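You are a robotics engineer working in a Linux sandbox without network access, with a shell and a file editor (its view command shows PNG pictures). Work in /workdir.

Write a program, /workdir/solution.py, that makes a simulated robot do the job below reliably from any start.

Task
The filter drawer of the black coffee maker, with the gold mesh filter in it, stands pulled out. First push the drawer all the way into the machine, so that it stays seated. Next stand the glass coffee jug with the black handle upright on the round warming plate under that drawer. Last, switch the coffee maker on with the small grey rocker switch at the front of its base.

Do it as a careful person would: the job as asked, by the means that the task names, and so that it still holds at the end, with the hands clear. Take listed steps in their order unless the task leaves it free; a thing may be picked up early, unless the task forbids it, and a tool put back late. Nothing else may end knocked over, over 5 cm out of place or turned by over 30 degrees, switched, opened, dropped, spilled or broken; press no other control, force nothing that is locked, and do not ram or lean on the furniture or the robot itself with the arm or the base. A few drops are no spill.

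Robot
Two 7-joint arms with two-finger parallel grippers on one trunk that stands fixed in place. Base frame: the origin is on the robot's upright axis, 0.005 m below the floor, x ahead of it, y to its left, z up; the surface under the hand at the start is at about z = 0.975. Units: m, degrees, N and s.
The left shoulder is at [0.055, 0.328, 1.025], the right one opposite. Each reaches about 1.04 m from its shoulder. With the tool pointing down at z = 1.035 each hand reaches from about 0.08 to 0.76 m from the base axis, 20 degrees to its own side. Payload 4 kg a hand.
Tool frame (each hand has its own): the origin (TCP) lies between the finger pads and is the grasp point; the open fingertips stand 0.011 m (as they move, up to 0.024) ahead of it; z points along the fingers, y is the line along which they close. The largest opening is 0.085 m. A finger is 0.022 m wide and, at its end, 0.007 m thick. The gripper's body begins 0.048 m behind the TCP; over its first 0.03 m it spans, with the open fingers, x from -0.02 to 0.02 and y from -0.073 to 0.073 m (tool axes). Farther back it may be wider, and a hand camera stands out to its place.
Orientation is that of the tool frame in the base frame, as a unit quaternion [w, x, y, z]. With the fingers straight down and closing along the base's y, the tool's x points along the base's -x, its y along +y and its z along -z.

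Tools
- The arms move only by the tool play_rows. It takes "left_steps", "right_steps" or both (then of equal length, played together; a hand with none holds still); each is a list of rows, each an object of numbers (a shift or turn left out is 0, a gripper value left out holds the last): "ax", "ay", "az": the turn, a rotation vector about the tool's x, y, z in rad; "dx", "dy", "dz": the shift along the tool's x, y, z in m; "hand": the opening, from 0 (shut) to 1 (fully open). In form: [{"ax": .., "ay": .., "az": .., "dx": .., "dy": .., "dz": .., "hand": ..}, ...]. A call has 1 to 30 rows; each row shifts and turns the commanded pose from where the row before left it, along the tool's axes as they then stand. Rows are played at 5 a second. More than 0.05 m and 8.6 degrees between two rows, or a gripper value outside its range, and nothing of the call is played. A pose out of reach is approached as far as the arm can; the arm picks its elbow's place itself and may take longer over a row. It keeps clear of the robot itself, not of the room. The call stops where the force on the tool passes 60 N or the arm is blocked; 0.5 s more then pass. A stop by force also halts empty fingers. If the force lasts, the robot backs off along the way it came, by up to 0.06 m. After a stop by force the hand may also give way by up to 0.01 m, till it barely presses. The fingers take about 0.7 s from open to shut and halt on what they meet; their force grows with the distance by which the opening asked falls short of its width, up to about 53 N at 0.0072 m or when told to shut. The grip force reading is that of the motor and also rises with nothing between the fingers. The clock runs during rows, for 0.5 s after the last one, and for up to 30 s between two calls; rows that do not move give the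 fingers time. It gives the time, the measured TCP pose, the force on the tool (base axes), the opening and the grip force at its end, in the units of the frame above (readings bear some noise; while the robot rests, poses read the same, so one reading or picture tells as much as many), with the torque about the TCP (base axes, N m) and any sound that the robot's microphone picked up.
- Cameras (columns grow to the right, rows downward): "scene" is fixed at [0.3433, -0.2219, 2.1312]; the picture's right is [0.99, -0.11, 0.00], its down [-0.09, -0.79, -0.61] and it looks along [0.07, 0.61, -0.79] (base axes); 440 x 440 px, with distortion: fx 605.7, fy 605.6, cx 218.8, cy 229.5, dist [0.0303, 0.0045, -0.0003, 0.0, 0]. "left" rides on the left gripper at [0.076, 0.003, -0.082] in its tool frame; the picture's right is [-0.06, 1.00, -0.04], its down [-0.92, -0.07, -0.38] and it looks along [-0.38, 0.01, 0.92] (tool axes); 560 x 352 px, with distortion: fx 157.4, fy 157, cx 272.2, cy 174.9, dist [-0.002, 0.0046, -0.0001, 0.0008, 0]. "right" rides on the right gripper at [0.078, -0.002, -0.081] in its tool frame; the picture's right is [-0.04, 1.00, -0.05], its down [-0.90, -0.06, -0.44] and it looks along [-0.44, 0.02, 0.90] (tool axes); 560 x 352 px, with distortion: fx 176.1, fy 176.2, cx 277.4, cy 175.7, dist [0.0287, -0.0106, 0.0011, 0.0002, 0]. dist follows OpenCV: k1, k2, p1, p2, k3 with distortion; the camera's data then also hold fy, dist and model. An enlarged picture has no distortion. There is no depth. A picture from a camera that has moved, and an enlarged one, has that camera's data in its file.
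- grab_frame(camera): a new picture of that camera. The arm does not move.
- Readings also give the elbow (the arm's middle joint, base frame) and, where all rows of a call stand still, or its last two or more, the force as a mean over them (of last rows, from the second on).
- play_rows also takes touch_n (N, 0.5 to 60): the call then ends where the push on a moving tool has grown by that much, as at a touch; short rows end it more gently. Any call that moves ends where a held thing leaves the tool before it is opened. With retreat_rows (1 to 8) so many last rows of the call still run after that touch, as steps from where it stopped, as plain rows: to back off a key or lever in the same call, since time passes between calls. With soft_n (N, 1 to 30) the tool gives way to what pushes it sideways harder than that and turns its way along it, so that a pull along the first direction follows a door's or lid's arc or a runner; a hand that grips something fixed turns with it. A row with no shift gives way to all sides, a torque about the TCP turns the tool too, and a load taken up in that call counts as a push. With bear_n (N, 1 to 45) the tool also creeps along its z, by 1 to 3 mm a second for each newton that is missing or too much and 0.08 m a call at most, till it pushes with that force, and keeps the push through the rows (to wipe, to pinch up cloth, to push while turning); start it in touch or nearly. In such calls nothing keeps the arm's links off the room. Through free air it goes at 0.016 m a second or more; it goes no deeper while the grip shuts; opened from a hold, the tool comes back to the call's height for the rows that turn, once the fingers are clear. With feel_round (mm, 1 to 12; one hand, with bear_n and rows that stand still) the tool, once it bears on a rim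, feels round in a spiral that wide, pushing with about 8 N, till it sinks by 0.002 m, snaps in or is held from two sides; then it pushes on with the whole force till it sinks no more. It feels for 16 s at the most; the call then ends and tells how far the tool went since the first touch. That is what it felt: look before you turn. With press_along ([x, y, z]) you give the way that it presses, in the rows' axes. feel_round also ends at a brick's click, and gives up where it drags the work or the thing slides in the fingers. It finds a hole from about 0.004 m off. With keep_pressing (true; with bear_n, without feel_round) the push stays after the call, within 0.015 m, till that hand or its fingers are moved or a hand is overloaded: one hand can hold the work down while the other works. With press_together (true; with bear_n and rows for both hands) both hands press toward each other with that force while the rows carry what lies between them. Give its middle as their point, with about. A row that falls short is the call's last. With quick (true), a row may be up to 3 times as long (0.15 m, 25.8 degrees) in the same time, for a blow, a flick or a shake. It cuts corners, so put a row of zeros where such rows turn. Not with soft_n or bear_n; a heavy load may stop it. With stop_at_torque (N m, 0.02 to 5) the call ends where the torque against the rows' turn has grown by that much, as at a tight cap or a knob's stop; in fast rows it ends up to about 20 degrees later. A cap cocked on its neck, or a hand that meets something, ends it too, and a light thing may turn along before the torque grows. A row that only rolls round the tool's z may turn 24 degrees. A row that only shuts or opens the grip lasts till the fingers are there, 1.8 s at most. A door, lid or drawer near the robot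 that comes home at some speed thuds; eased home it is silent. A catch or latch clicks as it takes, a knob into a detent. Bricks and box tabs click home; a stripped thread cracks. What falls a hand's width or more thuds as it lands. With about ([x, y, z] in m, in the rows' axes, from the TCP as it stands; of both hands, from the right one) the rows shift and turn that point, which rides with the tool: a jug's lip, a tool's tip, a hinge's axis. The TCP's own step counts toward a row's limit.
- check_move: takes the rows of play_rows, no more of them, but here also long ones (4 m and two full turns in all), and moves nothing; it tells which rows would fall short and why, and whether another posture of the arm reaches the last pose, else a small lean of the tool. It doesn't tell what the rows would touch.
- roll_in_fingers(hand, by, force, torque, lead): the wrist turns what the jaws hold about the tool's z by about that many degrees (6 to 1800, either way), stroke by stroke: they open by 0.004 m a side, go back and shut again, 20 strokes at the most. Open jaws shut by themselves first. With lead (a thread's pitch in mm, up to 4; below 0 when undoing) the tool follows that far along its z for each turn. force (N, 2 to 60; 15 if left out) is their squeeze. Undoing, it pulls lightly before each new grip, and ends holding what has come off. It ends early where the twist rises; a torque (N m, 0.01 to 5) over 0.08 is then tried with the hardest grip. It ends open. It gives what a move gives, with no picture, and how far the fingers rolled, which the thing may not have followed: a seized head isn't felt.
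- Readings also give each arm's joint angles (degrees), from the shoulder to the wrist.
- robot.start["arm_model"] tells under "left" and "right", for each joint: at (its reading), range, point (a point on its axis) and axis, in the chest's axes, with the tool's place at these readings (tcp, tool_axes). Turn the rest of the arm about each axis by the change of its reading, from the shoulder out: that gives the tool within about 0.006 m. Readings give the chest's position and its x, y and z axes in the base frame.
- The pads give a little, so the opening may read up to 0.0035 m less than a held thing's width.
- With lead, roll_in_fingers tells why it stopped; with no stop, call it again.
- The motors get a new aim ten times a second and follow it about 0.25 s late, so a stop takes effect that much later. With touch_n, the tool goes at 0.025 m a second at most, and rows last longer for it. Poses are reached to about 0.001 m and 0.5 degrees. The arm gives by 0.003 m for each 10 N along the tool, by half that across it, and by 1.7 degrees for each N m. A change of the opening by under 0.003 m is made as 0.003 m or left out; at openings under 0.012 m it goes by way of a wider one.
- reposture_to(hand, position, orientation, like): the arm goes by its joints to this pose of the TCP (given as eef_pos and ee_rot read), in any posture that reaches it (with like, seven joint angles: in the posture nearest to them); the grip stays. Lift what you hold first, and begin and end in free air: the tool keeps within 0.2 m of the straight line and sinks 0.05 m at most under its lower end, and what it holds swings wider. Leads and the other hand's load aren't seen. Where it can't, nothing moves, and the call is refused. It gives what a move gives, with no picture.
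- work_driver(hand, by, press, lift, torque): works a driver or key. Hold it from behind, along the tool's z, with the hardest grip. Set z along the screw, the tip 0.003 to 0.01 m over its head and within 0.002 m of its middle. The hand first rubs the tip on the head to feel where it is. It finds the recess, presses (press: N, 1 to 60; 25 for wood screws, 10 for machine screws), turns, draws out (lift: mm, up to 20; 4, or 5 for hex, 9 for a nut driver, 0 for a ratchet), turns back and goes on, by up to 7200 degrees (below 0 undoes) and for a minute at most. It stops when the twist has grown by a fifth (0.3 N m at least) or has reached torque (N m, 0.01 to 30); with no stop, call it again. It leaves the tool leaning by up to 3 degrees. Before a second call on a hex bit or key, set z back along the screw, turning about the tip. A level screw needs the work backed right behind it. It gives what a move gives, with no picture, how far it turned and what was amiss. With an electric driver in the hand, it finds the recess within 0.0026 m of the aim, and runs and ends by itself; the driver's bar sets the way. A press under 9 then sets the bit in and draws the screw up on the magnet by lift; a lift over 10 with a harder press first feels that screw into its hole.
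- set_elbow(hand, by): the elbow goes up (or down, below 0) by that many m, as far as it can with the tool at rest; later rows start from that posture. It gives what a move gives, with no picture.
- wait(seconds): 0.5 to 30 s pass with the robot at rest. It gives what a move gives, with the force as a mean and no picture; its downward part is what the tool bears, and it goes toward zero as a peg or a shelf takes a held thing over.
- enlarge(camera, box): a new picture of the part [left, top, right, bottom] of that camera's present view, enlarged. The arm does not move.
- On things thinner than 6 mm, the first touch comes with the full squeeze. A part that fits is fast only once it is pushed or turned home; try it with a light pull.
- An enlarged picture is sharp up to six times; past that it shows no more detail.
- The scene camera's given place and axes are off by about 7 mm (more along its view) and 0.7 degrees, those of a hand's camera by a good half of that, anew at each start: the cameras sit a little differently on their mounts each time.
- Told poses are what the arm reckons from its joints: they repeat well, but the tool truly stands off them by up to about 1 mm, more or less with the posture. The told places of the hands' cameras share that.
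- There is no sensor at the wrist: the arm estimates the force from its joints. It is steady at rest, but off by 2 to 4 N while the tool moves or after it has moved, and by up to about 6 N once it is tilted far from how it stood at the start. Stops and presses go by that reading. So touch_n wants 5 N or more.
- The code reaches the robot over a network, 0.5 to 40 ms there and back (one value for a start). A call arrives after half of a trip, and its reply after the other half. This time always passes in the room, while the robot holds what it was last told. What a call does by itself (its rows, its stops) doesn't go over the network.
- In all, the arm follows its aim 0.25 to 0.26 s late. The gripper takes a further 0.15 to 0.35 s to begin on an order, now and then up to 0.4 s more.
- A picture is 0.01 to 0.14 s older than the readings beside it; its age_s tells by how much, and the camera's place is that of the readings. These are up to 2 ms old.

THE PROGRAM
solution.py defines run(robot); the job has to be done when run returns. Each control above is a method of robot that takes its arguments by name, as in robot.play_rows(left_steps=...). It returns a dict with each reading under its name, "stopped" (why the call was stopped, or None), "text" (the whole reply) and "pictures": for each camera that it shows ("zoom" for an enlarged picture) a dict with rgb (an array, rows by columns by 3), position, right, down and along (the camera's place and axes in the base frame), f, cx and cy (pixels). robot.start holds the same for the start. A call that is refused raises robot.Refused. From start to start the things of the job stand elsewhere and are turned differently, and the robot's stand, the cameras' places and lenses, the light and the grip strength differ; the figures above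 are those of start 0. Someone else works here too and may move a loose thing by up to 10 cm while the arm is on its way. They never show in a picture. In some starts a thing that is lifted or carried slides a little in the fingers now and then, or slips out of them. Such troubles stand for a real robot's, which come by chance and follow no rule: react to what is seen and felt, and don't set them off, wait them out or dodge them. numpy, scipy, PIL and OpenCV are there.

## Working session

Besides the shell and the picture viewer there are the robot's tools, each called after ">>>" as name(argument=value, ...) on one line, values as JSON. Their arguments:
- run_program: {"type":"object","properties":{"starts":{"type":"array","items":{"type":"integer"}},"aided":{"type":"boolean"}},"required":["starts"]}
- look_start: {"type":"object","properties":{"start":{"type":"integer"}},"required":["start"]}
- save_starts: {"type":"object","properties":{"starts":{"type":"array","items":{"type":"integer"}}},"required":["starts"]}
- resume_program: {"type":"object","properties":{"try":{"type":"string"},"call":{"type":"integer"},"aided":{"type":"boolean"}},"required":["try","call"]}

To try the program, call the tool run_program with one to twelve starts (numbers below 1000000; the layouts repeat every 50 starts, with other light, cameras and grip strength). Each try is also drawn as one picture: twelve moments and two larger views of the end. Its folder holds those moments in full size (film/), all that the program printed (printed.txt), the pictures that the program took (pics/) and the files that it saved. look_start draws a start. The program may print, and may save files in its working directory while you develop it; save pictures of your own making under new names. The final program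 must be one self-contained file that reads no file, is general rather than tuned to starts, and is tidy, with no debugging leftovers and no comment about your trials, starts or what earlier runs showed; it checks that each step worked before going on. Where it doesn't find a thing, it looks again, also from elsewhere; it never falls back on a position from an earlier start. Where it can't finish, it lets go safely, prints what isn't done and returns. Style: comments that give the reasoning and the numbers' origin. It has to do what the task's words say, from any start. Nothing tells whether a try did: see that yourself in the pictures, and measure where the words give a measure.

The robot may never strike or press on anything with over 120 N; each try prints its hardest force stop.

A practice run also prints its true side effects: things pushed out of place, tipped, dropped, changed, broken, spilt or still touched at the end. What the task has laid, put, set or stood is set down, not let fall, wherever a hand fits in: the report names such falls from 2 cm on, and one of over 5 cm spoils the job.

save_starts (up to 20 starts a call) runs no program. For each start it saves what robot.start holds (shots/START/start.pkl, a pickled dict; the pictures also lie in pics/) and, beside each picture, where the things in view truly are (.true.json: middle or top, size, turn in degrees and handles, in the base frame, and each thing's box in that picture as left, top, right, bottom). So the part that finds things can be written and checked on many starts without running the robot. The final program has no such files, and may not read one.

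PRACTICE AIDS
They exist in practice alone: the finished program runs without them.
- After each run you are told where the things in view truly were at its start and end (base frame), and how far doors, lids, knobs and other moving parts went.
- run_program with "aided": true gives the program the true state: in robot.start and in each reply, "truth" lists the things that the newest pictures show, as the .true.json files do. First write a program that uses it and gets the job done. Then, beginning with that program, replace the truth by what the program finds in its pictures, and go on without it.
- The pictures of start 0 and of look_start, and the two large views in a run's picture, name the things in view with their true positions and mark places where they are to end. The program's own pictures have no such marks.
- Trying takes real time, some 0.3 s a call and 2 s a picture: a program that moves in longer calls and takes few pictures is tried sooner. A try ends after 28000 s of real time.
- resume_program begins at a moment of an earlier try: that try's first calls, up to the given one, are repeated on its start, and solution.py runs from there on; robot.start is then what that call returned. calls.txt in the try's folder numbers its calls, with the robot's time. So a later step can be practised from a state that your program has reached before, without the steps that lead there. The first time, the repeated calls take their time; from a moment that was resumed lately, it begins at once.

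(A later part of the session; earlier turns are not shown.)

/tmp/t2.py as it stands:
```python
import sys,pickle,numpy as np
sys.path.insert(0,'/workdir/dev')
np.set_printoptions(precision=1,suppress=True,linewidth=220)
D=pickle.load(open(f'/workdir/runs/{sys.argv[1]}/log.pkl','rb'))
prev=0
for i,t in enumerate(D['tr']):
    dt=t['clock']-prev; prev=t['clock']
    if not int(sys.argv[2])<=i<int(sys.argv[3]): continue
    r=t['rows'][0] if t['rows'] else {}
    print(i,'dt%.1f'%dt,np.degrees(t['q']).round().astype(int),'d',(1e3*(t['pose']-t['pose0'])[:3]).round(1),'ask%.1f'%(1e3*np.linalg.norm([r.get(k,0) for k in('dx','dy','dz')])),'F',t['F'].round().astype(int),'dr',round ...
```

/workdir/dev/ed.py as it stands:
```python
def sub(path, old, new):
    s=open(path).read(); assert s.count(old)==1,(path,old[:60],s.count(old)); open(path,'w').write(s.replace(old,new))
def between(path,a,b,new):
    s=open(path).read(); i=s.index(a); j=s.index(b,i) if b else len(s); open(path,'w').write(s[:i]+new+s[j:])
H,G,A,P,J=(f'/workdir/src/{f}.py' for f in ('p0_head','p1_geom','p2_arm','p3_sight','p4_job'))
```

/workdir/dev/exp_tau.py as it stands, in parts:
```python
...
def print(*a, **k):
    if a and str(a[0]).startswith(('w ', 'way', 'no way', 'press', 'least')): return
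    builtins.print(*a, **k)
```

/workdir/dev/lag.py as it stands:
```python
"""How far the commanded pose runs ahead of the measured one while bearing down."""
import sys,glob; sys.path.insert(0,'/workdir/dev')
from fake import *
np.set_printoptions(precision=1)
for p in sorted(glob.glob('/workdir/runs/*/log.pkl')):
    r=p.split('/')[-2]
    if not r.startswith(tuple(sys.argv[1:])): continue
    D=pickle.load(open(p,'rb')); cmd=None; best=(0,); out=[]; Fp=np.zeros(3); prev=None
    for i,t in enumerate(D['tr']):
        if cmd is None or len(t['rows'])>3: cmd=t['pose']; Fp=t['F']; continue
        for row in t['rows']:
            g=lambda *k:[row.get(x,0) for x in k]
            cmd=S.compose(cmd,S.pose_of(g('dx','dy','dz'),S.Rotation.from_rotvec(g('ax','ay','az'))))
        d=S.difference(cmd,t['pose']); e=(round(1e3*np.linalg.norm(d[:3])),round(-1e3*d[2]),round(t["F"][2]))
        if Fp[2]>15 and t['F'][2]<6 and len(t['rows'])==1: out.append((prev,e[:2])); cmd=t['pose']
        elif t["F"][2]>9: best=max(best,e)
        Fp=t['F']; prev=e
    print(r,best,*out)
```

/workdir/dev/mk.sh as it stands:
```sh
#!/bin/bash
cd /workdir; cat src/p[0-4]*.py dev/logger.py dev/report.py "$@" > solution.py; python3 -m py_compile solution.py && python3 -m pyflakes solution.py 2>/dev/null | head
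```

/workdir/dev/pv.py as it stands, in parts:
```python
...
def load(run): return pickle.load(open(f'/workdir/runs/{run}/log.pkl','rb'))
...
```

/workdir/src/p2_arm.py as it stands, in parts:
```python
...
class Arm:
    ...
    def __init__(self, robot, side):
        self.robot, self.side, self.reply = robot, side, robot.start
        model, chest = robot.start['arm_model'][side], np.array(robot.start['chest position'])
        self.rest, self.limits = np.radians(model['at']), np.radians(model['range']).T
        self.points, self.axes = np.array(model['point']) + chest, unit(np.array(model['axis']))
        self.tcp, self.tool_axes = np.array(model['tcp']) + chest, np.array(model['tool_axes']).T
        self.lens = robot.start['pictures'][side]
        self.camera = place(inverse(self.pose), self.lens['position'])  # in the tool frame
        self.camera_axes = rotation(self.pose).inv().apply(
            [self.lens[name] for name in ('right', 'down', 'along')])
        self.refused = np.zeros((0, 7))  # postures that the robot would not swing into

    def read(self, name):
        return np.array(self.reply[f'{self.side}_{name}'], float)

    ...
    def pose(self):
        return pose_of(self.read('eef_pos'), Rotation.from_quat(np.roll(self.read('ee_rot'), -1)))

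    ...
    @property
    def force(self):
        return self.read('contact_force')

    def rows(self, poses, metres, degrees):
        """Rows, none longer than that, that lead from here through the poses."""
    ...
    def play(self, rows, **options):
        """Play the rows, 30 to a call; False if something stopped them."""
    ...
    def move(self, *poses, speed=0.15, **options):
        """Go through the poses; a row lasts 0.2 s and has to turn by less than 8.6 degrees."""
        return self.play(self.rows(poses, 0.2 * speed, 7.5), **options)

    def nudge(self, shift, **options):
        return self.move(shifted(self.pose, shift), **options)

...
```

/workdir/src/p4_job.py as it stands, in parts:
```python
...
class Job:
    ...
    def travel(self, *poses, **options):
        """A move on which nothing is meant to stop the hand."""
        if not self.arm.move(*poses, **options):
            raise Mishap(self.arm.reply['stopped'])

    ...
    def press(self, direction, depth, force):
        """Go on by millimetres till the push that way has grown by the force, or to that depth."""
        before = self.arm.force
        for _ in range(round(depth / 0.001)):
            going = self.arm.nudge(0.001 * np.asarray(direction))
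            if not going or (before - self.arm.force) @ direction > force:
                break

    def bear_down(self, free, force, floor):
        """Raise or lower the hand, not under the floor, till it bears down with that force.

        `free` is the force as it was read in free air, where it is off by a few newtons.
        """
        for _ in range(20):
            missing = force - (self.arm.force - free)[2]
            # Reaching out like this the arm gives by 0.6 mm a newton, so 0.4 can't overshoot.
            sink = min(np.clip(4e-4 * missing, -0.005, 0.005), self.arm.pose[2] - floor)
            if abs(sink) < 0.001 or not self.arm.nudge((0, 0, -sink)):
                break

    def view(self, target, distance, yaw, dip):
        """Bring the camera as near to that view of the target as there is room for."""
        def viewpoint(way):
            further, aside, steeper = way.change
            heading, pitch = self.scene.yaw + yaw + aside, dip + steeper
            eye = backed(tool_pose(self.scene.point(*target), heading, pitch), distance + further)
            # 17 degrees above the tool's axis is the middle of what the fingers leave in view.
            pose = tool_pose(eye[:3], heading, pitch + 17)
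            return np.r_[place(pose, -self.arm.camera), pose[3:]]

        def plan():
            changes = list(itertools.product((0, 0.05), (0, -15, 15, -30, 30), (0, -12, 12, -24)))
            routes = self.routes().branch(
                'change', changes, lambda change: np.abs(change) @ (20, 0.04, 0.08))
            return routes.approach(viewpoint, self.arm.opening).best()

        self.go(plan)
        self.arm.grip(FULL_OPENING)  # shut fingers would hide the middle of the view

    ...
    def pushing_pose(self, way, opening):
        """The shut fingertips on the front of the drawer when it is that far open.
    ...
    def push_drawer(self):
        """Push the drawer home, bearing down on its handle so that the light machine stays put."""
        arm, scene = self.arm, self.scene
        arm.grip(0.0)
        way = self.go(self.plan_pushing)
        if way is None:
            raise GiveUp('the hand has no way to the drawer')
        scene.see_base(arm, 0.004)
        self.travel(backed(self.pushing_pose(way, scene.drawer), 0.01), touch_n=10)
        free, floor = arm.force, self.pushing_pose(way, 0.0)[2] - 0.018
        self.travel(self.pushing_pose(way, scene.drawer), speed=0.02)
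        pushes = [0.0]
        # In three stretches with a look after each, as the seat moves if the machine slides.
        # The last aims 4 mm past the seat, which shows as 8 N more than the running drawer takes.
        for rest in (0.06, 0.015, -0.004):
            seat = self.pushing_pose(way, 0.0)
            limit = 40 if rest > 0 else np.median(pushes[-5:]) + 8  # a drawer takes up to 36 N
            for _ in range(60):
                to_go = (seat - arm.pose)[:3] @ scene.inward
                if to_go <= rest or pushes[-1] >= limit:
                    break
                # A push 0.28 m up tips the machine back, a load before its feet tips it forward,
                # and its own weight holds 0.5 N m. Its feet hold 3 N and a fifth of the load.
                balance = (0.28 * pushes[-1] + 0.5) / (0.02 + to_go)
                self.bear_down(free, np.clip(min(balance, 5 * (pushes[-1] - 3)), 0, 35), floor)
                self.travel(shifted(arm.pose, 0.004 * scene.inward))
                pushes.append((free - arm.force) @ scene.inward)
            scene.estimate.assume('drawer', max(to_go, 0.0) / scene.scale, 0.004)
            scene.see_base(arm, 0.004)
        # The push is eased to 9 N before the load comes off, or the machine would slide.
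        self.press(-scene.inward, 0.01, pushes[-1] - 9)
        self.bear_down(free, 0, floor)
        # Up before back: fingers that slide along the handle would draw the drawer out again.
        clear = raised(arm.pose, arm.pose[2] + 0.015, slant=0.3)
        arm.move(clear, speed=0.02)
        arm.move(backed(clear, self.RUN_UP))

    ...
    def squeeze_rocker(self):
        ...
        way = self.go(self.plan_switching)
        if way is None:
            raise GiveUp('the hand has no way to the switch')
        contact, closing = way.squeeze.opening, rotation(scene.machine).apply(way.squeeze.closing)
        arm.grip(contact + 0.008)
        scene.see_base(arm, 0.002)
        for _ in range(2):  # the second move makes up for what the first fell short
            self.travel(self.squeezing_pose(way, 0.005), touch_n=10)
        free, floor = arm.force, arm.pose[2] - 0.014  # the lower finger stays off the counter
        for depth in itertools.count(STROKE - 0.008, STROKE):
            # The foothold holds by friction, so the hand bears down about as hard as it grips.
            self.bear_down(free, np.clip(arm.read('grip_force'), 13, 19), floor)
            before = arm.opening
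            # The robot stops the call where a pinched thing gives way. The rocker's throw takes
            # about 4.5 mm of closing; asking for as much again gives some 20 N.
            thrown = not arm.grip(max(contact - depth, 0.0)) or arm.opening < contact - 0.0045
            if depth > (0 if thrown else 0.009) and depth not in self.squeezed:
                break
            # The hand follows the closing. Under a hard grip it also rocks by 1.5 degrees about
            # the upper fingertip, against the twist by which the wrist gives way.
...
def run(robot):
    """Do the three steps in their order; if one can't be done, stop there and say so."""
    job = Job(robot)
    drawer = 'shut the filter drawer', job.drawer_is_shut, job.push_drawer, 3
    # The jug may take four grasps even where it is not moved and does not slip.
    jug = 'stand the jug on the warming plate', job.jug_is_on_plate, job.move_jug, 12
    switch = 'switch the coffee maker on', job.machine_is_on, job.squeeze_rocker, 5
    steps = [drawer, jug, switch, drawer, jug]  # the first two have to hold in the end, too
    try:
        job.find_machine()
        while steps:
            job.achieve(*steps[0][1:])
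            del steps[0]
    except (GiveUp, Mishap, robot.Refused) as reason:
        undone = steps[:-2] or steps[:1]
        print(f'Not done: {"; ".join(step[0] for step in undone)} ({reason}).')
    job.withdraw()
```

```bash
cd /workdir && python3 - <<'EOF'
import sys; sys.path.insert(0,'dev')
from ed import *
sub(A,"""        self.refused = np.zeros((0, 7))  # postures that the robot would not swing into
""","""        self.refused = np.zeros((0, 7))  # postures that the robot would not swing into
        self.free_force = np.zeros(3)    # what the force reads in free air
        self.give = 0.0                  # how far the tool stays above where it is told to be
""")
sub(A,"""    def force(self):
        return self.read('contact_force')
""","""    def push(self):
        return self.free_force - self.read('contact_force')

    def tare(self):
        \"\"\"Count the push and the give from here, in free air; the reading is a few newtons off.\"\"\"
        self.free_force, self.give = self.read('contact_force'), 0.0
""")
sub(A,"""        return self.play(self.rows(poses, 0.2 * speed, 7.5), **options)
""","""        goal = (self.pose, *poses)[-1]
        through = self.play(self.rows(poses, 0.2 * speed, 7.5), **options)
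        # Rows shift the commanded pose, so what moves fall short adds up until a stop.
        self.give = self.give + self.pose[2] - goal[2] if through else 0.0
        return through
""")
sub(J,"""        before = self.arm.force
""","""        before = self.arm.push
""")
sub(J,"(before - self.arm.force) @ direction > force","(self.arm.push - before) @ direction > force")
between(J,"    def bear_down(","    def view(",'''    def bear_down(self, force, floor):
        """Raise or lower the hand, not under the floor, till it bears down with that force."""
        arm = self.arm
        for _ in range(20):
            # Reaching out, the arm gives by 0.6 mm a newton or more, so 0.4 can't overshoot.
            # It counts as blocked once it gives by about 3 cm.
            sink = np.clip(4e-4 * (force + arm.push[2]), -0.005, 0.005)
            sink = min(sink, arm.pose[2] - floor, 0.026 - arm.give)
            if abs(sink) < 0.001 or not arm.nudge((0, 0, -sink)):
                break

''')
sub(J,"""        free, floor = arm.force, self.pushing_pose(way, 0.0)[2] - 0.018
        self.travel(self.pushing_pose(way, scene.drawer), speed=0.02)
        pushes = [0.0]
""","""        arm.tare()
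        self.travel(self.pushing_pose(way, scene.drawer), speed=0.02)
        pushes, floor = [0.0], self.pushing_pose(way, 0.0)[2] - 0.018
""")
sub(J,"self.bear_down(free, np.clip(min(","self.bear_down(np.clip(min(")
sub(J,"pushes.append((free - arm.force) @ scene.inward)","pushes.append(arm.push @ scene.inward)")
sub(J,"self.bear_down(free, 0, floor)","self.bear_down(0, floor)")
sub(J,"""        free, floor = arm.force, arm.pose[2] - 0.014  # the lower finger stays off the counter
""","""        arm.tare()
        floor = arm.pose[2] - 0.014  # the lower finger stays off the counter
""")
sub(J,"self.bear_down(free, np.clip(arm.read","self.bear_down(np.clip(arm.read")
sub(J,"job.push_drawer, 3","job.push_drawer, 5")
EOF
grep -n 'arm.force\|free,' src/*.py; dev/mk.sh
```

```text
(no output)
```

>>> run_program(starts=[137,187,7,27,55,56], aided=true)

```text
start 137: the program ran to its end; ended at 256 s after 195 calls; force stops 0; side effects: none; picture: runs/043_start137/film.png
truly, at the start (base frame, m): filter drawer middle [0.858, -0.139, 1.232], slid to 0.1277 (shut 0.0, open 0.133); coffee carafe middle [0.695, -0.018, 1.051], turned -55.0 degrees; coffee maker switch middle [0.902, -0.176, 0.997], turned to -12.0 degrees (shut -12.0, open 12.0); floral pot lid middle [0.608, -0.328, 1.084], turned -129.0 degrees; baking sheet middle [0.53, -0.447, 1.018], turned -128.0 degrees; baking sheet middle [0.533, -0.444, 1.005], turned -129.0 degrees; baking sheet middle [0.535, -0.441, 0.993], turned -131.0 degrees; glass turntable plate middle [0.466, -0.526, 1.048], turned -129.0 degrees; glass turntable plate middle [0.468, -0.523, 1.037], turned -129.0 degrees; drying mat middle [0.537, -0.479, 0.979], turned -129.0 degrees; little wooden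 sign middle [0.838, -0.482, 1.071], turned -129.0 degrees; water tank middle [0.9, -0.333, 1.12], turned -129.0 degrees; balled-up oven mitt middle [0.78, -0.611, 1.021]; towel drawer middle [0.696, -0.239, 0.766], slid to 0.0 (shut 0.0, open 0.404); dishwasher start button middle [0.265, -0.414, 0.778], slid to -0.0 (shut 0.0, open 0.003); mesh coffee filter middle [0.875, -0.153, 1.248], turned -129.0 degrees
truly, at the end (base frame, m): filter drawer middle [0.957, -0.22, 1.232], slid to 0.0 (shut 0.0, open 0.133); coffee carafe middle [0.954, -0.233, 1.093], turned -99.0 degrees; coffee maker switch middle [0.903, -0.176, 0.998], turned to 12.0 degrees (shut -12.0, open 12.0); floral pot lid middle [0.608, -0.328, 1.084], turned -129.0 degrees; mesh coffee filter middle [0.974, -0.235, 1.248], turned -130.0 degrees; water tank middle [0.9, -0.333, 1.12], turned -129.0 degrees; coffee maker middle [0.979, -0.288, 1.157], turned -130.0 degrees; baking sheet middle [0.53, -0.447, 1.018], turned -128.0 degrees
truly, parts that move: filter drawer slides from 0 (shut) to 133 (open) mm: 127.7 at the start, -0 to 127.7 on the way, 0 at the end; coffee maker switch turns from -12 (shut) to 12 (open) degrees: -12 at the start, -12 to 12 on the way, 12 at the end; towel drawer slides from 0 (shut) to 404 (open) mm: 0 at the start, 0 to 0 on the way, 0 at the end; dishwasher start button slides from 0 (shut) to 3 (open) mm: -0 at the start, -0 to -0 on the way, -0 at the end
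swing M79 121/127; swing M77 6,2,1,-1.0,k-0 128/127; swing M84 125/127; STOP stopped in row 1 (right hand): the arm was blocked; the comm; Beginning anew: stopped in row 1 (right hand): the arm was blocked; the commanded pose is now the measured one
- M87 2/-0; FJ!51 672,145; - 
 turn -45 14mm p55 c7.1; 
 place 210 14mm p30 c2.0; R80 -12/-12; 
 sq c0.1 w25 32 137 120; R84 12/12; M87 -4/0;

start 187: the program ran to its end; ended at 273 s after 228 calls; force stops 0; side effects: none; picture: runs/043_start187/film.png
truly, at the start (base frame, m): filter drawer middle [0.858, -0.139, 1.232], slid to 0.1277 (shut 0.0, open 0.133); coffee carafe middle [0.695, -0.018, 1.051], turned -55.0 degrees; warming plate top [0.976, -0.236, 1.019], turned -129.0 degrees; coffee maker switch middle [0.902, -0.176, 0.997], turned to -12.0 degrees (shut -12.0, open 12.0); baking sheet middle [0.53, -0.447, 1.018], turned -128.0 degrees; glass turntable plate middle [0.466, -0.526, 1.048], turned -129.0 degrees; glass turntable plate middle [0.468, -0.523, 1.037], turned -129.0 degrees; baking sheet middle [0.533, -0.444, 1.005], turned -129.0 degrees; baking sheet middle [0.535, -0.441, 0.993], turned -131.0 degrees; floral pot lid middle [0.608, -0.328, 1.084], turned -129.0 degrees; drying mat middle [0.537, -0.479, 0.979], turned -129.0 degrees; dishwasher latch middle [0.165, -0.58, 0.856], slid to 0.0 (shut 0.0, open 0.059)
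truly, at the end (base frame, m): filter drawer middle [0.956, -0.219, 1.232], slid to 0.0 (shut 0.0, open 0.133); coffee carafe middle [0.953, -0.231, 1.093], turned -99.0 degrees; coffee maker switch middle [0.902, -0.174, 0.998], turned to 10.4 degrees (shut -12.0, open 12.0); floral pot lid middle [0.608, -0.328, 1.084], turned -129.0 degrees; mesh coffee filter middle [0.974, -0.234, 1.248], turned -130.0 degrees; water tank middle [0.899, -0.332, 1.12], turned -130.0 degrees; baking sheet middle [0.53, -0.447, 1.018], turned -128.0 degrees; coffee maker middle [0.978, -0.287, 1.157], turned -130.0 degrees; baking sheet middle [0.533, -0.444, 1.005], turned -129.0 degrees; baking sheet middle [0.535, -0.441, 0.993], turned -131.0 degrees; little wooden sign middle [0.838, -0.482, 1.071], turned -129.0 degrees
truly, parts that move: filter drawer slides from 0 (shut) to 133 (open) mm: 127.7 at the start, -0 to 127.7 on the way, 0 at the end; coffee maker switch turns from -12 (shut) to 12 (open) degrees: -12 at the start, -12 to 10.4 on the way, 10.4 at the end; dishwasher latch slides from 0 (shut) to 59 (open) mm: 0 at the start, 0 to 0 on the way, 0 at the end; towel drawer slides from 0 (shut) to 404 (open) mm: 0 at the start, 0 to 0 on the way, 0 at the end
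swing M74 8,2,4,0.3,k4 129/127; M80 7,2,1,-0.2,k1 128/127; M90 127/127; M92 0/0; - 
 turn -45 14mm p55 c6.1; J!100 59,-2; Beginning anew: the jug has been moved
J!100 69,-3; - 
 turn -48 7mm p45 c12.5; swing 
 place 210 14mm p30 c4.0; R!59 0/-12; R79 -11/-12; 
 sq c0.7 w25 24 137 -60; R!69 -11/10; R!69 -11/10; R85 12/10; M90 -1/0;

start 7: the program ran to its end; ended at 287 s after 232 calls; force stops 0; side effects: none; picture: runs/043_start7/film.png
truly, at the start (base frame, m): filter drawer middle [0.657, 0.434, 1.082], slid to 0.1069 (shut 0.0, open 0.117); coffee carafe middle [0.516, 0.439, 0.922], turned -32.0 degrees; warming plate top [0.786, 0.424, 0.893], turned -94.0 degrees; coffee maker switch middle [0.702, 0.431, 0.874], turned to -12.0 degrees (shut -12.0, open 12.0); glass turntable plate middle [0.562, -0.045, 0.918], turned -94.0 degrees; glass turntable plate middle [0.562, -0.041, 0.909], turned -94.0 degrees; floral pot lid middle [0.564, 0.17, 0.95], turned -95.0 degrees; baking sheet middle [0.569, 0.046, 0.892], turned -93.0 degrees; baking sheet middle [0.569, 0.047, 0.88], turned -94.0 degrees; baking sheet middle [0.569, 0.052, 0.87], turned -96.0 degrees; drying mat middle [0.591, 0.027, 0.858], turned -94.0 degrees
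truly, at the end (base frame, m): filter drawer middle [0.765, 0.427, 1.082], slid to 0.0 (shut 0.0, open 0.117); coffee carafe middle [0.766, 0.42, 0.959], turned -72.0 degrees; warming plate top [0.788, 0.425, 0.893], turned -95.0 degrees; coffee maker switch middle [0.703, 0.432, 0.875], turned to 12.0 degrees (shut -12.0, open 12.0); floral pot lid middle [0.564, 0.17, 0.95], turned -95.0 degrees; mesh coffee filter middle [0.785, 0.425, 1.095], turned -95.0 degrees; glass turntable plate middle [0.562, -0.045, 0.918], turned -94.0 degrees; glass turntable plate middle [0.562, -0.041, 0.909], turned -94.0 degrees; water tank middle [0.78, 0.316, 0.982], turned -95.0 degrees; baking sheet middle [0.569, 0.046, 0.892], turned -93.0 degrees; baking sheet middle [0.569, 0.047, 0.88], turned -94.0 degrees; baking sheet middle [0.569, 0.052, 0.87], turned -96.0 degrees; drying mat middle [0.591, 0.027, 0.858], turned -94.0 degrees; coffee maker middle [0.815, 0.389, 1.015], turned -95.0 degrees; little wooden sign middle [0.81, 0.177, 0.945], turned -94.0 degrees
truly, parts that move: filter drawer slides from 0 (shut) to 117 (open) mm: 106.9 at the start, -0 to 106.9 on the way, 0 at the end; coffee maker switch turns from -12 (shut) to 12 (open) degrees: -12 at the start, -12 to 12 on the way, 12 at the end; towel drawer slides from 0 (shut) to 357 (open) mm: 0 at the start, 0 to 0 on the way, 0 at the end
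M89 121/120; M90 121/120; M83 -1/0; - 
 turn -33 12mm p90 c2.3; 
 place 203 12mm p39 c3.6; swing R81 -11/-12; 
 sq c0.1 w25 16 149 -90; R85 4/4; 
 sq c0.1 w25 16 149 -90; R85 13/12; M87 -2/0;

start 27: the program ran to its end; ended at 243 s after 192 calls; force stops 0; side effects: none; picture: runs/043_start27/film.png
truly, at the start (base frame, m): filter drawer middle [0.626, 0.397, 1.115], slid to 0.1072 (shut 0.0, open 0.12); coffee carafe middle [0.503, 0.387, 0.951], turned 119.0 degrees; warming plate top [0.756, 0.387, 0.922], turned -94.0 degrees; coffee maker switch middle [0.669, 0.394, 0.902], turned to -12.0 degrees (shut -12.0, open 12.0); plastic bowl lid middle [0.677, -0.373, 1.011], turned 86.0 degrees; stemless wine glass middle [0.683, -0.27, 0.94], turned -94.0 degrees; dish rack middle [0.651, -0.476, 0.953], turned -94.0 degrees; round storage lid middle [0.616, -0.526, 0.966], turned -95.0 degrees; glass turntable plate middle [0.526, -0.093, 0.949], turned -94.0 degrees; glass turntable plate middle [0.527, -0.089, 0.939], turned -94.0 degrees; wooden drain board middle [0.656, -0.474, 0.888], turned -94.0 degrees; lid middle [0.774, -0.277, 0.973], turned -94.0 degrees; tub lid middle [0.708, -0.527, 0.975], turned -94.0 degrees; empty jam jar middle [0.774, -0.277, 0.931], turned -94.0 degrees; dishwasher latch middle [0.332, -0.289, 0.774], slid to 0.0 (shut 0.0, open 0.053); baking sheet middle [0.533, 0.0, 0.922], turned -93.0 degrees
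truly, at the end (base frame, m): filter drawer middle [0.734, 0.39, 1.115], slid to 0.0 (shut 0.0, open 0.12); coffee carafe middle [0.736, 0.381, 0.989], turned -65.0 degrees; warming plate top [0.757, 0.388, 0.922], turned -95.0 degrees; coffee maker switch middle [0.671, 0.396, 0.903], turned to 12.0 degrees (shut -12.0, open 12.0); plastic bowl lid middle [0.677, -0.373, 1.011], turned 86.0 degrees; stemless wine glass middle [0.683, -0.27, 0.94], turned -94.0 degrees; dish rack middle [0.651, -0.476, 0.953], turned -94.0 degrees; round storage lid middle [0.616, -0.526, 0.966], turned -95.0 degrees; glass turntable plate middle [0.526, -0.093, 0.949], turned -94.0 degrees; glass turntable plate middle [0.527, -0.089, 0.939], turned -94.0 degrees; floral pot lid middle [0.528, 0.128, 0.981], turned -94.0 degrees; wooden drain board middle [0.656, -0.474, 0.888], turned -94.0 degrees; lid middle [0.774, -0.277, 0.973], turned -94.0 degrees; tub lid middle [0.708, -0.527, 0.975], turned -94.0 degrees; empty jam jar middle [0.774, -0.277, 0.931], turned -94.0 degrees; water tank middle [0.749, 0.277, 1.013], turned -95.0 degrees
truly, parts that move: filter drawer slides from 0 (shut) to 120 (open) mm: 107.2 at the start, -0 to 107.2 on the way, 0 at the end; coffee maker switch turns from -12 (shut) to 12 (open) degrees: -12 at the start, -12 to 12 on the way, 12 at the end; dishwasher latch slides from 0 (shut) to 53 (open) mm: 0 at the start, 0 to 0 on the way, 0 at the end; towel drawer slides from 0 (shut) to 366 (open) mm: -0 at the start, -0 to -0 on the way, -0 at the end
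M85 117/118; M85 117/118; M84 -1/0; - 
 turn 176 13mm p90 c5.0; swing 
 place 210 13mm p39 c3.0; R82 -12/-12; 
 sq c0.0 w25 0 149 -90; R86 13/12; M90 -1/0;

start 55: the program ran to its end; ended at 260 s after 216 calls; force stops 0; side effects: none; picture: runs/043_start55/film.png
truly, at the start (base frame, m): filter drawer middle [0.494, 0.504, 1.124], slid to 0.1163 (shut 0.0, open 0.121); coffee carafe middle [0.297, 0.492, 0.959], turned -145.0 degrees; coffee maker switch middle [0.546, 0.51, 0.91], turned to -12.0 degrees (shut -12.0, open 12.0); mesh coffee filter middle [0.514, 0.506, 1.138], turned -84.0 degrees; round storage lid middle [0.666, -0.428, 0.975], turned -83.0 degrees; plastic bowl lid middle [0.696, -0.247, 1.019], turned 96.0 degrees; floral pot lid middle [0.456, 0.22, 0.991], turned -84.0 degrees; dish rack middle [0.688, -0.353, 0.961], turned -84.0 degrees; dishwasher latch middle [0.339, -0.227, 0.782], slid to 0.0 (shut 0.0, open 0.053); wooden drain board middle [0.693, -0.351, 0.896], turned -84.0 degrees; glass turntable plate middle [0.495, 0.002, 0.958], turned -84.0 degrees; glass turntable plate middle [0.495, 0.005, 0.948], turned -84.0 degrees; stemless wine glass middle [0.687, -0.149, 0.948], turned -83.0 degrees; tub lid middle [0.755, -0.394, 0.983], turned -84.0 degrees; dishwasher program dial middle [0.33, -0.433, 0.715], turned to 0.0 degrees (shut 0.0, open 180.0); water tank middle [0.647, 0.407, 1.022], turned -84.0 degrees
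truly, at the end (base frame, m): filter drawer middle [0.611, 0.519, 1.124], slid to 0.0 (shut 0.0, open 0.121); coffee carafe middle [0.615, 0.511, 0.998], turned -61.0 degrees; coffee maker switch middle [0.548, 0.513, 0.911], turned to 12.0 degrees (shut -12.0, open 12.0); floral pot lid middle [0.456, 0.22, 0.991], turned -84.0 degrees; mesh coffee filter middle [0.632, 0.521, 1.138], turned -85.0 degrees; round storage lid middle [0.666, -0.428, 0.975], turned -83.0 degrees; plastic bowl lid middle [0.696, -0.247, 1.019], turned 96.0 degrees; dish rack middle [0.688, -0.353, 0.961], turned -84.0 degrees; dishwasher latch middle [0.339, -0.227, 0.782], slid to 0.0 (shut 0.0, open 0.053); water tank middle [0.647, 0.409, 1.022], turned -85.0 degrees; wooden drain board middle [0.693, -0.351, 0.896], turned -84.0 degrees; glass turntable plate middle [0.495, 0.002, 0.958], turned -84.0 degrees; glass turntable plate middle [0.495, 0.005, 0.948], turned -84.0 degrees; stemless wine glass middle [0.687, -0.149, 0.948], turned -83.0 degrees; tub lid middle [0.755, -0.394, 0.983], turned -84.0 degrees; coffee maker middle [0.669, 0.489, 1.056], turned -85.0 degrees
truly, parts that move: filter drawer slides from 0 (shut) to 121 (open) mm: 116.3 at the start, -0 to 116.3 on the way, 0 at the end; coffee maker switch turns from -12 (shut) to 12 (open) degrees: -12 at the start, -12 to 12 on the way, 12 at the end; dishwasher latch slides from 0 (shut) to 53 (open) mm: 0 at the start, 0 to 0 on the way, 0 at the end; dishwasher program dial turns from 0 (shut) to 180 (open) degrees: 0 at the start, 0 to 0 on the way, 0 at the end; cup cupboard left door turns from 0 (shut) to 86 (open) degrees: 0 at the start, 0 to 0 on the way, 0 at the end; towel drawer slides from 0 (shut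) to 368 (open) mm: 0 at the start, 0 to 0 on the way, 0 at the end
M88 127/127; M88 128/127; M90 0/0; - - 
 turn 40 13mm p70 c3.4; swing - 
 turn 50 13mm p90 c1.7; 
 place 203 13mm p45 c4.0; swing 
 place 203 13mm p45 c3.7; R81 -12/-12; 
 sq c0.0 w26 8 149 -90; R87 13/12; M92 -0/0;

start 56: the program ran to its end; ended at 248 s after 201 calls; force stops 0; side effects: none; picture: runs/043_start56/film.png
truly, at the start (base frame, m): filter drawer middle [0.588, 0.469, 1.082], slid to 0.1073 (shut 0.0, open 0.117); coffee carafe middle [0.401, 0.474, 0.923], turned -47.0 degrees; warming plate top [0.718, 0.48, 0.895], turned -85.0 degrees; coffee maker switch middle [0.634, 0.473, 0.876], turned to -12.0 degrees (shut -12.0, open 12.0); mesh coffee filter middle [0.608, 0.471, 1.095], turned -85.0 degrees; glass turntable plate middle [0.575, -0.015, 0.921], turned -85.0 degrees; floral pot lid middle [0.542, 0.197, 0.954], turned -85.0 degrees; glass turntable plate middle [0.575, -0.012, 0.911], turned -85.0 degrees; baking sheet middle [0.567, 0.074, 0.894], turned -84.0 degrees; baking sheet middle [0.567, 0.077, 0.883], turned -85.0 degrees; baking sheet middle [0.567, 0.081, 0.872], turned -87.0 degrees; drying mat middle [0.591, 0.059, 0.86], turned -85.0 degrees
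truly, at the end (base frame, m): filter drawer middle [0.698, 0.48, 1.082], slid to 0.0004 (shut 0.0, open 0.117); coffee carafe middle [0.703, 0.472, 0.96], turned -64.0 degrees; warming plate top [0.721, 0.482, 0.895], turned -87.0 degrees; coffee maker switch middle [0.637, 0.477, 0.876], turned to 12.0 degrees (shut -12.0, open 12.0); floral pot lid middle [0.542, 0.197, 0.954], turned -85.0 degrees; mesh coffee filter middle [0.719, 0.482, 1.095], turned -87.0 degrees; glass turntable plate middle [0.575, -0.015, 0.921], turned -85.0 degrees; glass turntable plate middle [0.575, -0.012, 0.911], turned -85.0 degrees; water tank middle [0.729, 0.374, 0.983], turned -87.0 degrees; baking sheet middle [0.567, 0.074, 0.894], turned -84.0 degrees; baking sheet middle [0.567, 0.077, 0.883], turned -85.0 degrees; baking sheet middle [0.567, 0.081, 0.872], turned -87.0 degrees; coffee maker middle [0.753, 0.45, 1.016], turned -87.0 degrees; drying mat middle [0.591, 0.059, 0.86], turned -85.0 degrees; little wooden sign middle [0.782, 0.241, 0.948], turned -85.0 degrees
truly, parts that move: filter drawer slides from 0 (shut) to 117 (open) mm: 107.3 at the start, -0 to 107.3 on the way, 0.4 at the end; coffee maker switch turns from -12 (shut) to 12 (open) degrees: -12 at the start, -12 to 12 on the way, 12 at the end; cup cupboard left door turns from 0 (shut) to 86 (open) degrees: 0 at the start, 0 to 0 on the way, 0 at the end; towel drawer slides from 0 (shut) to 354 (open) mm: 0 at the start, 0 to 0 on the way, 0 at the end
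M86 122/122; M87 122/122; M72 -1/0; - 
 turn -8 12mm p90 c3.2; swing J!100 67,-1; Beginning anew: the jug has been moved
J!100 89,-1; - 
 turn -9 12mm p90 c1.6; 
 place 203 12mm p39 c3.5; swing J85 5,-0; R82 -11/-12; 
 sq c0.2 w25 24 149 -90; swing R88 13/12; swing M88 -0/0;
```

```bash
cd /workdir && python3 dev/lag.py 043 | sed 's/np.float64//g'; python3 /tmp/t2.py 043_start137 60 80; cat dev/td.py; python3 dev/td.py 22 043_start56
```

```text
043_start137 (33, 30, 22) ((33, 30, 22), (35, 30))
043_start187 (25, 23, 21)
043_start27 (31, 29, 34)
043_start55 (21, 20, 24)
043_start56 (24, 22, 27)
043_start7 (33, 31, 34)
60 dt0.7 [ 18  43  -4  32  35  51 143] d [ 3.5 -3.   0. ] ask4.0 F [-2 10 22] dr 2
61 dt0.7 [ 18  43  -4  32  35  51 144] d [ 2.1 -1.6 -0.2] ask4.0 F [-5  9 22] dr 0
62 dt1.2 [ 18  43  -4  32  35  51 144] d [ 0.  -0.2  0. ] ask4.0 F [-3  0  1] dr 0
63 dt2.0 [ 18  43  -4  32  35  51 143] d [-0.5  5.1 -0.6] ask0.0 F [-1  3  1] dr 0
64 dt8.3 [ 36  40  -6  18  28 103 137] d [-255.1  122.4  -24.7] ask28.8 F [ 2 -1  1] dr 0
65 dt1.2 [ 36  40  -6  18  28 103 137] d [-0.1  0.1  0.1] ask0.0 F [ 2 -1  1] dr 0
66 dt4.6 [ 36  40  -6  18  28 103 137] d [ 0.   0.  -0.1] ask0.0 F [ 2 -1  1] dr 0
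67 dt4.8 [-16  28 -62  73  29  58 172] d [-14.3 -22.6 -82.1] ask7.2 F [ 0 -1  0] dr 0
68 dt3.0 [-10  33 -58  74  34  53 168] d [ 28.4  20.8 -49.3] ask20.1 F [ 0 -2  1] dr 0
69 dt1.9 [-10  33 -58  74  34  53 168] d [-0.1 -0.3  0.4] ask0.0 F [ 2 -2  2] dr 0
70 dt0.8 [-10  33 -58  72  34  56 169] d [ 0.  -0.1 11.8] ask12.0 F [ 3 -2 -2] dr 0
71 dt1.3 [-19  30 -66  78  33  54 169] d [-28.1 -32.4   1.4] ask14.4 F [ 3 -1 -2] dr 0
72 dt1.3 [  0  25 -50  77  41  60 137] d [-12.3  29.7   1.4] ask10.8 F [ 2 -1 -2] dr 0
73 dt1.2 [ 22  31 -38  65  50  76 111] d [-2.4 32.7 -0.9] ask10.9 F [ 0 -1  0] dr 0
74 dt3.5 [ 15  45 -36  39  50  77 133] d [157.6 -78.6   0.8] ask16.0 F [ 1 -1 -2] dr 0
75 dt1.0 [ 15  46 -36  38  50  78 134] d [ 1.3  0.7 -1.3] ask1.4 F [ 2 -2 -2] dr 0
76 dt1.3 [ 14  45 -36  40  50  76 133] d [-0.3  0.7 -7.4] ask1.8 F [ 1 -1 -1] dr 0
77 dt0.8 [ 14  45 -36  40  50  76 132] d [ 0.2 -0.2 -1.3] ask1.0 F [ 1 -1  0] dr 0
78 dt0.7 [ 14  45 -36  40  50  76 132] d [-0.1 -0.1 -0.7] ask1.0 F [ 2 -1 -1] dr 0
79 dt0.7 [ 14  45 -36  41  50  76 132] d [-0.5  0.4 -0.6] ask1.0 F [ 1 -2 -1] dr 0
"""td.py n RUN...: the last n calls of each drawer push."""
from pv import *
n=int(sys.argv[1])
for r in sys.argv[2:]:
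  for p in sorted(glob.glob(f'/workdir/runs/{r}*/log.pkl')):
    D=load(p.split('/')[-2]); m,k,*_=true_state(D['log'][3]['T']); R=S.rotation(m).inv(); T=D['tr']; print(p.split('/')[-2])
    tip=lambda t:S.place(S.inverse(m),S.place(t['pose'],(-0.011,0,S.tip_reach(t['w']))))/k*1000
    near=[i for i,t in enumerate(T) if t['w']<0.002 and tip(t)[0]>-88 and tip(t)[2]>270]
    for i in range(near[-1]+2-n,near[-1]+2):
        t=T[i]; H=S.compose(S.inverse(m),t['pose'])
        print(' ',i,*tip(t).round(1),'y%.0f p%.1f F'%(S.rotation(H).as_euler('ZYZ',degrees=True)[0],S.rotation(H).as_euler('ZYZ',degrees=True)[1]-90),*R.apply(-t['F']).round(1),'d',t['T'].get('filter drawer',{}).get('now'),t['heard'] or '')
043_start56
  36 -81.2 -9.2 298.4 y1 p44.7 F 7.7 -4.2 -5.3 d -0.0 
  37 -81.2 -9.4 295.5 y1 p44.4 F 8.4 -3.8 -7.1 d -0.0 
  38 -81.1 -9.4 295.5 y1 p43.9 F 10.5 -4.6 -13.8 d -0.0 
  39 -81.1 -9.4 295.4 y1 p43.6 F 12.5 -4.3 -19.6 d -0.0 
  40 -81.0 -9.4 295.6 y1 p43.2 F 14.1 -4.2 -23.7 d -0.0 
  41 -81.0 -9.4 295.6 y1 p43.1 F 14.6 -4.2 -26.1 d -0.0 
  42 -80.8 -9.4 295.6 y1 p43.2 F 23.9 -5.2 -27.1 d -0.0 
  43 -80.7 -9.3 295.5 y1 p43.2 F 21.7 -5.3 -26.7 d -0.0 
  44 -80.7 -9.3 295.6 y1 p43.1 F 19.2 -4.1 -26.5 d -0.0 
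  45 -80.7 -9.3 295.6 y1 p43.1 F 16.8 -4.1 -26.2 d -0.0 
  46 -80.7 -9.3 295.6 y1 p43.1 F 14.3 -4.2 -25.9 d -0.0 
  47 -80.7 -9.3 295.6 y1 p43.1 F 11.8 -4.5 -25.7 d -0.0 
  48 -80.7 -9.3 295.6 y1 p43.1 F 9.3 -4.6 -25.5 d -0.0 
  49 -80.7 -9.3 295.4 y1 p43.1 F 6.8 -4.8 -25.1 d -0.0 
  50 -80.6 -9.3 295.6 y1 p43.1 F 5.5 -4.5 -18.8 d -0.0 
  51 -80.6 -9.2 295.4 y1 p43.6 F 4.0 -4.3 -12.6 d -0.0 
  52 -80.6 -9.3 295.6 y0 p44.0 F 2.7 -4.4 -8.0 d -0.0 
  53 -80.6 -9.4 295.5 y0 p44.4 F 1.4 -4.2 -4.8 d -0.0 
  54 -80.7 -9.2 295.6 y0 p44.5 F 0.6 -4.4 -3.6 d -0.0 
  55 -80.7 -9.2 295.5 y0 p44.7 F 0.2 -4.4 -2.8 d -0.0 
  56 -84.1 -10.2 309.5 y-0 p45.0 F -1.7 -0.8 0.2 d 0.0004 
  57 -132.7 -9.7 360.5 y-0 p44.7 F -0.9 -3.5 -0.3 d 0.0004 
```

```bash
cd /workdir && cat dev/rv.py; python3 - <<'EOF'
import pickle
D=pickle.load(open('/workdir/runs/043_start187/log.pkl','rb'))
for i,l in enumerate(D['log']):
    if 'rocker' in l['name'] or 'machine_is_on' in l['name']: print(i,l['name'][:40],l['pose'].round(2),l['box'])
EOF
```

```text
"""rv.py cols scale RUN KINDidx ...: replay those looks and draw the fit (red: marks off edges)."""
from replay import *
if os.environ.get('SM'): set_smooth(int(os.environ['SM']))
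ims=[]; PICS=[]
_fit=S.Estimate.fit
def fit(self,picture,parts): self.pic=picture; return _fit(self,picture,parts)
S.Estimate.fit=fit
for a in sys.argv[3:]:
    if 'start' in a: r=a; continue
    res=one((a[0],r,int(a[1:]))); E=one.sc.last; print(r,a,np.array(res,float),{p:round(E.share([p]),2) for p in set(map(str,E.fitted.parts))})
    ims.append(overlay(E,E.pic,(),float(sys.argv[2]),f'{r} {a}',E.fitted))
show(ims,int(sys.argv[1]))
37 see_base<g<<lambda><inspect<machine_is_o [ 7.800e-01 -2.100e-01  1.180e+00  1.012e+01  7.000e-02  1.452e+02] [47, 20, 373, 225]
38 see_rocker<g<<lambda><inspect<machine_is [ 7.800e-01 -2.100e-01  1.180e+00  1.012e+01  7.000e-02  1.452e+02] [213, 109, 326, 179]
39 see_base<g<<lambda><inspect<machine_is_o [ 7.9000e-01 -1.6000e-01  1.1300e+00 -1.0910e+01  5.0000e-02  1.3501e+02] [72, 32, 371, 220]
40 see_rocker<g<<lambda><inspect<machine_is [ 7.9000e-01 -1.6000e-01  1.1300e+00 -1.0910e+01  5.0000e-02  1.3501e+02] [207, 106, 323, 179]
41 see_base<g<squeeze_rocker<achieve<run [ 8.5000e-01 -1.5000e-01  1.0800e+00  3.5330e+01 -3.6160e+01  1.5488e+02] [0, 0, 452, 284]
42 see_base<g<<lambda><inspect<machine_is_o [ 8.1000e-01 -2.0000e-01  1.1500e+00  1.0570e+01 -6.0000e-02  1.4528e+02] [0, 0, 390, 245]
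43 see_rocker<g<<lambda><inspect<machine_is [ 8.1000e-01 -2.0000e-01  1.1500e+00  1.0570e+01 -6.0000e-02  1.4528e+02] [198, 95, 337, 182]
44 see_base<g<<lambda><inspect<machine_is_o [ 8.1000e-01 -1.9000e-01  1.1500e+00  3.3700e+00  7.0000e-02  1.4675e+02] [14, 0, 403, 244]
45 see_rocker<g<<lambda><inspect<machine_is [ 8.1000e-01 -1.9000e-01  1.1500e+00  3.3700e+00  7.0000e-02  1.4675e+02] [202, 101, 333, 183]
46 see_base<g<<lambda><inspect<machine_is_o [ 7.9000e-01 -1.8000e-01  1.1400e+00 -4.5800e+00 -5.0000e-02  1.3703e+02] [52, 12, 388, 224]
47 see_rocker<g<<lambda><inspect<machine_is [ 7.9000e-01 -1.8000e-01  1.1400e+00 -4.5800e+00 -5.0000e-02  1.3703e+02] [205, 102, 329, 180]
```

```bash
cd /workdir/dev && OMP_NUM_THREADS=1 python3 rv.py 2 1.2 043_start187 R38 R43 R45 R47
```

```text
043_start187 R38 [ 0.    0.59  3.13  1.6  -0.25  0.95 -0.76  3.28 -0.07  0.  ] {'jug': np.float32(0.93), 'machine': np.float32(0.81), 'rocker': np.float32(0.59), 'handle': np.float32(0.87)}
043_start187 R43 [ 0.    0.69  1.17  0.1  -0.29  3.5  -0.78  3.37 -0.68  0.  ] {'jug': np.float32(0.84), 'machine': np.float32(0.82), 'rocker': np.float32(0.69), 'handle': np.float32(0.78)}
043_start187 R45 [ 0.    0.69  1.37  0.05 -0.28  3.36 -0.73  2.21 -0.92  0.  ] {'jug': np.float32(0.91), 'machine': np.float32(0.82), 'rocker': np.float32(0.69), 'handle': np.float32(0.72)}
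043_start187 R47 [ 1.    0.85  1.2   0.08 -0.26  3.43 -0.66  1.24 -1.22  0.  ] {'jug': np.float32(0.94), 'machine': np.float32(0.78), 'rocker': np.float32(0.85), 'handle': np.float32(0.22)}
```

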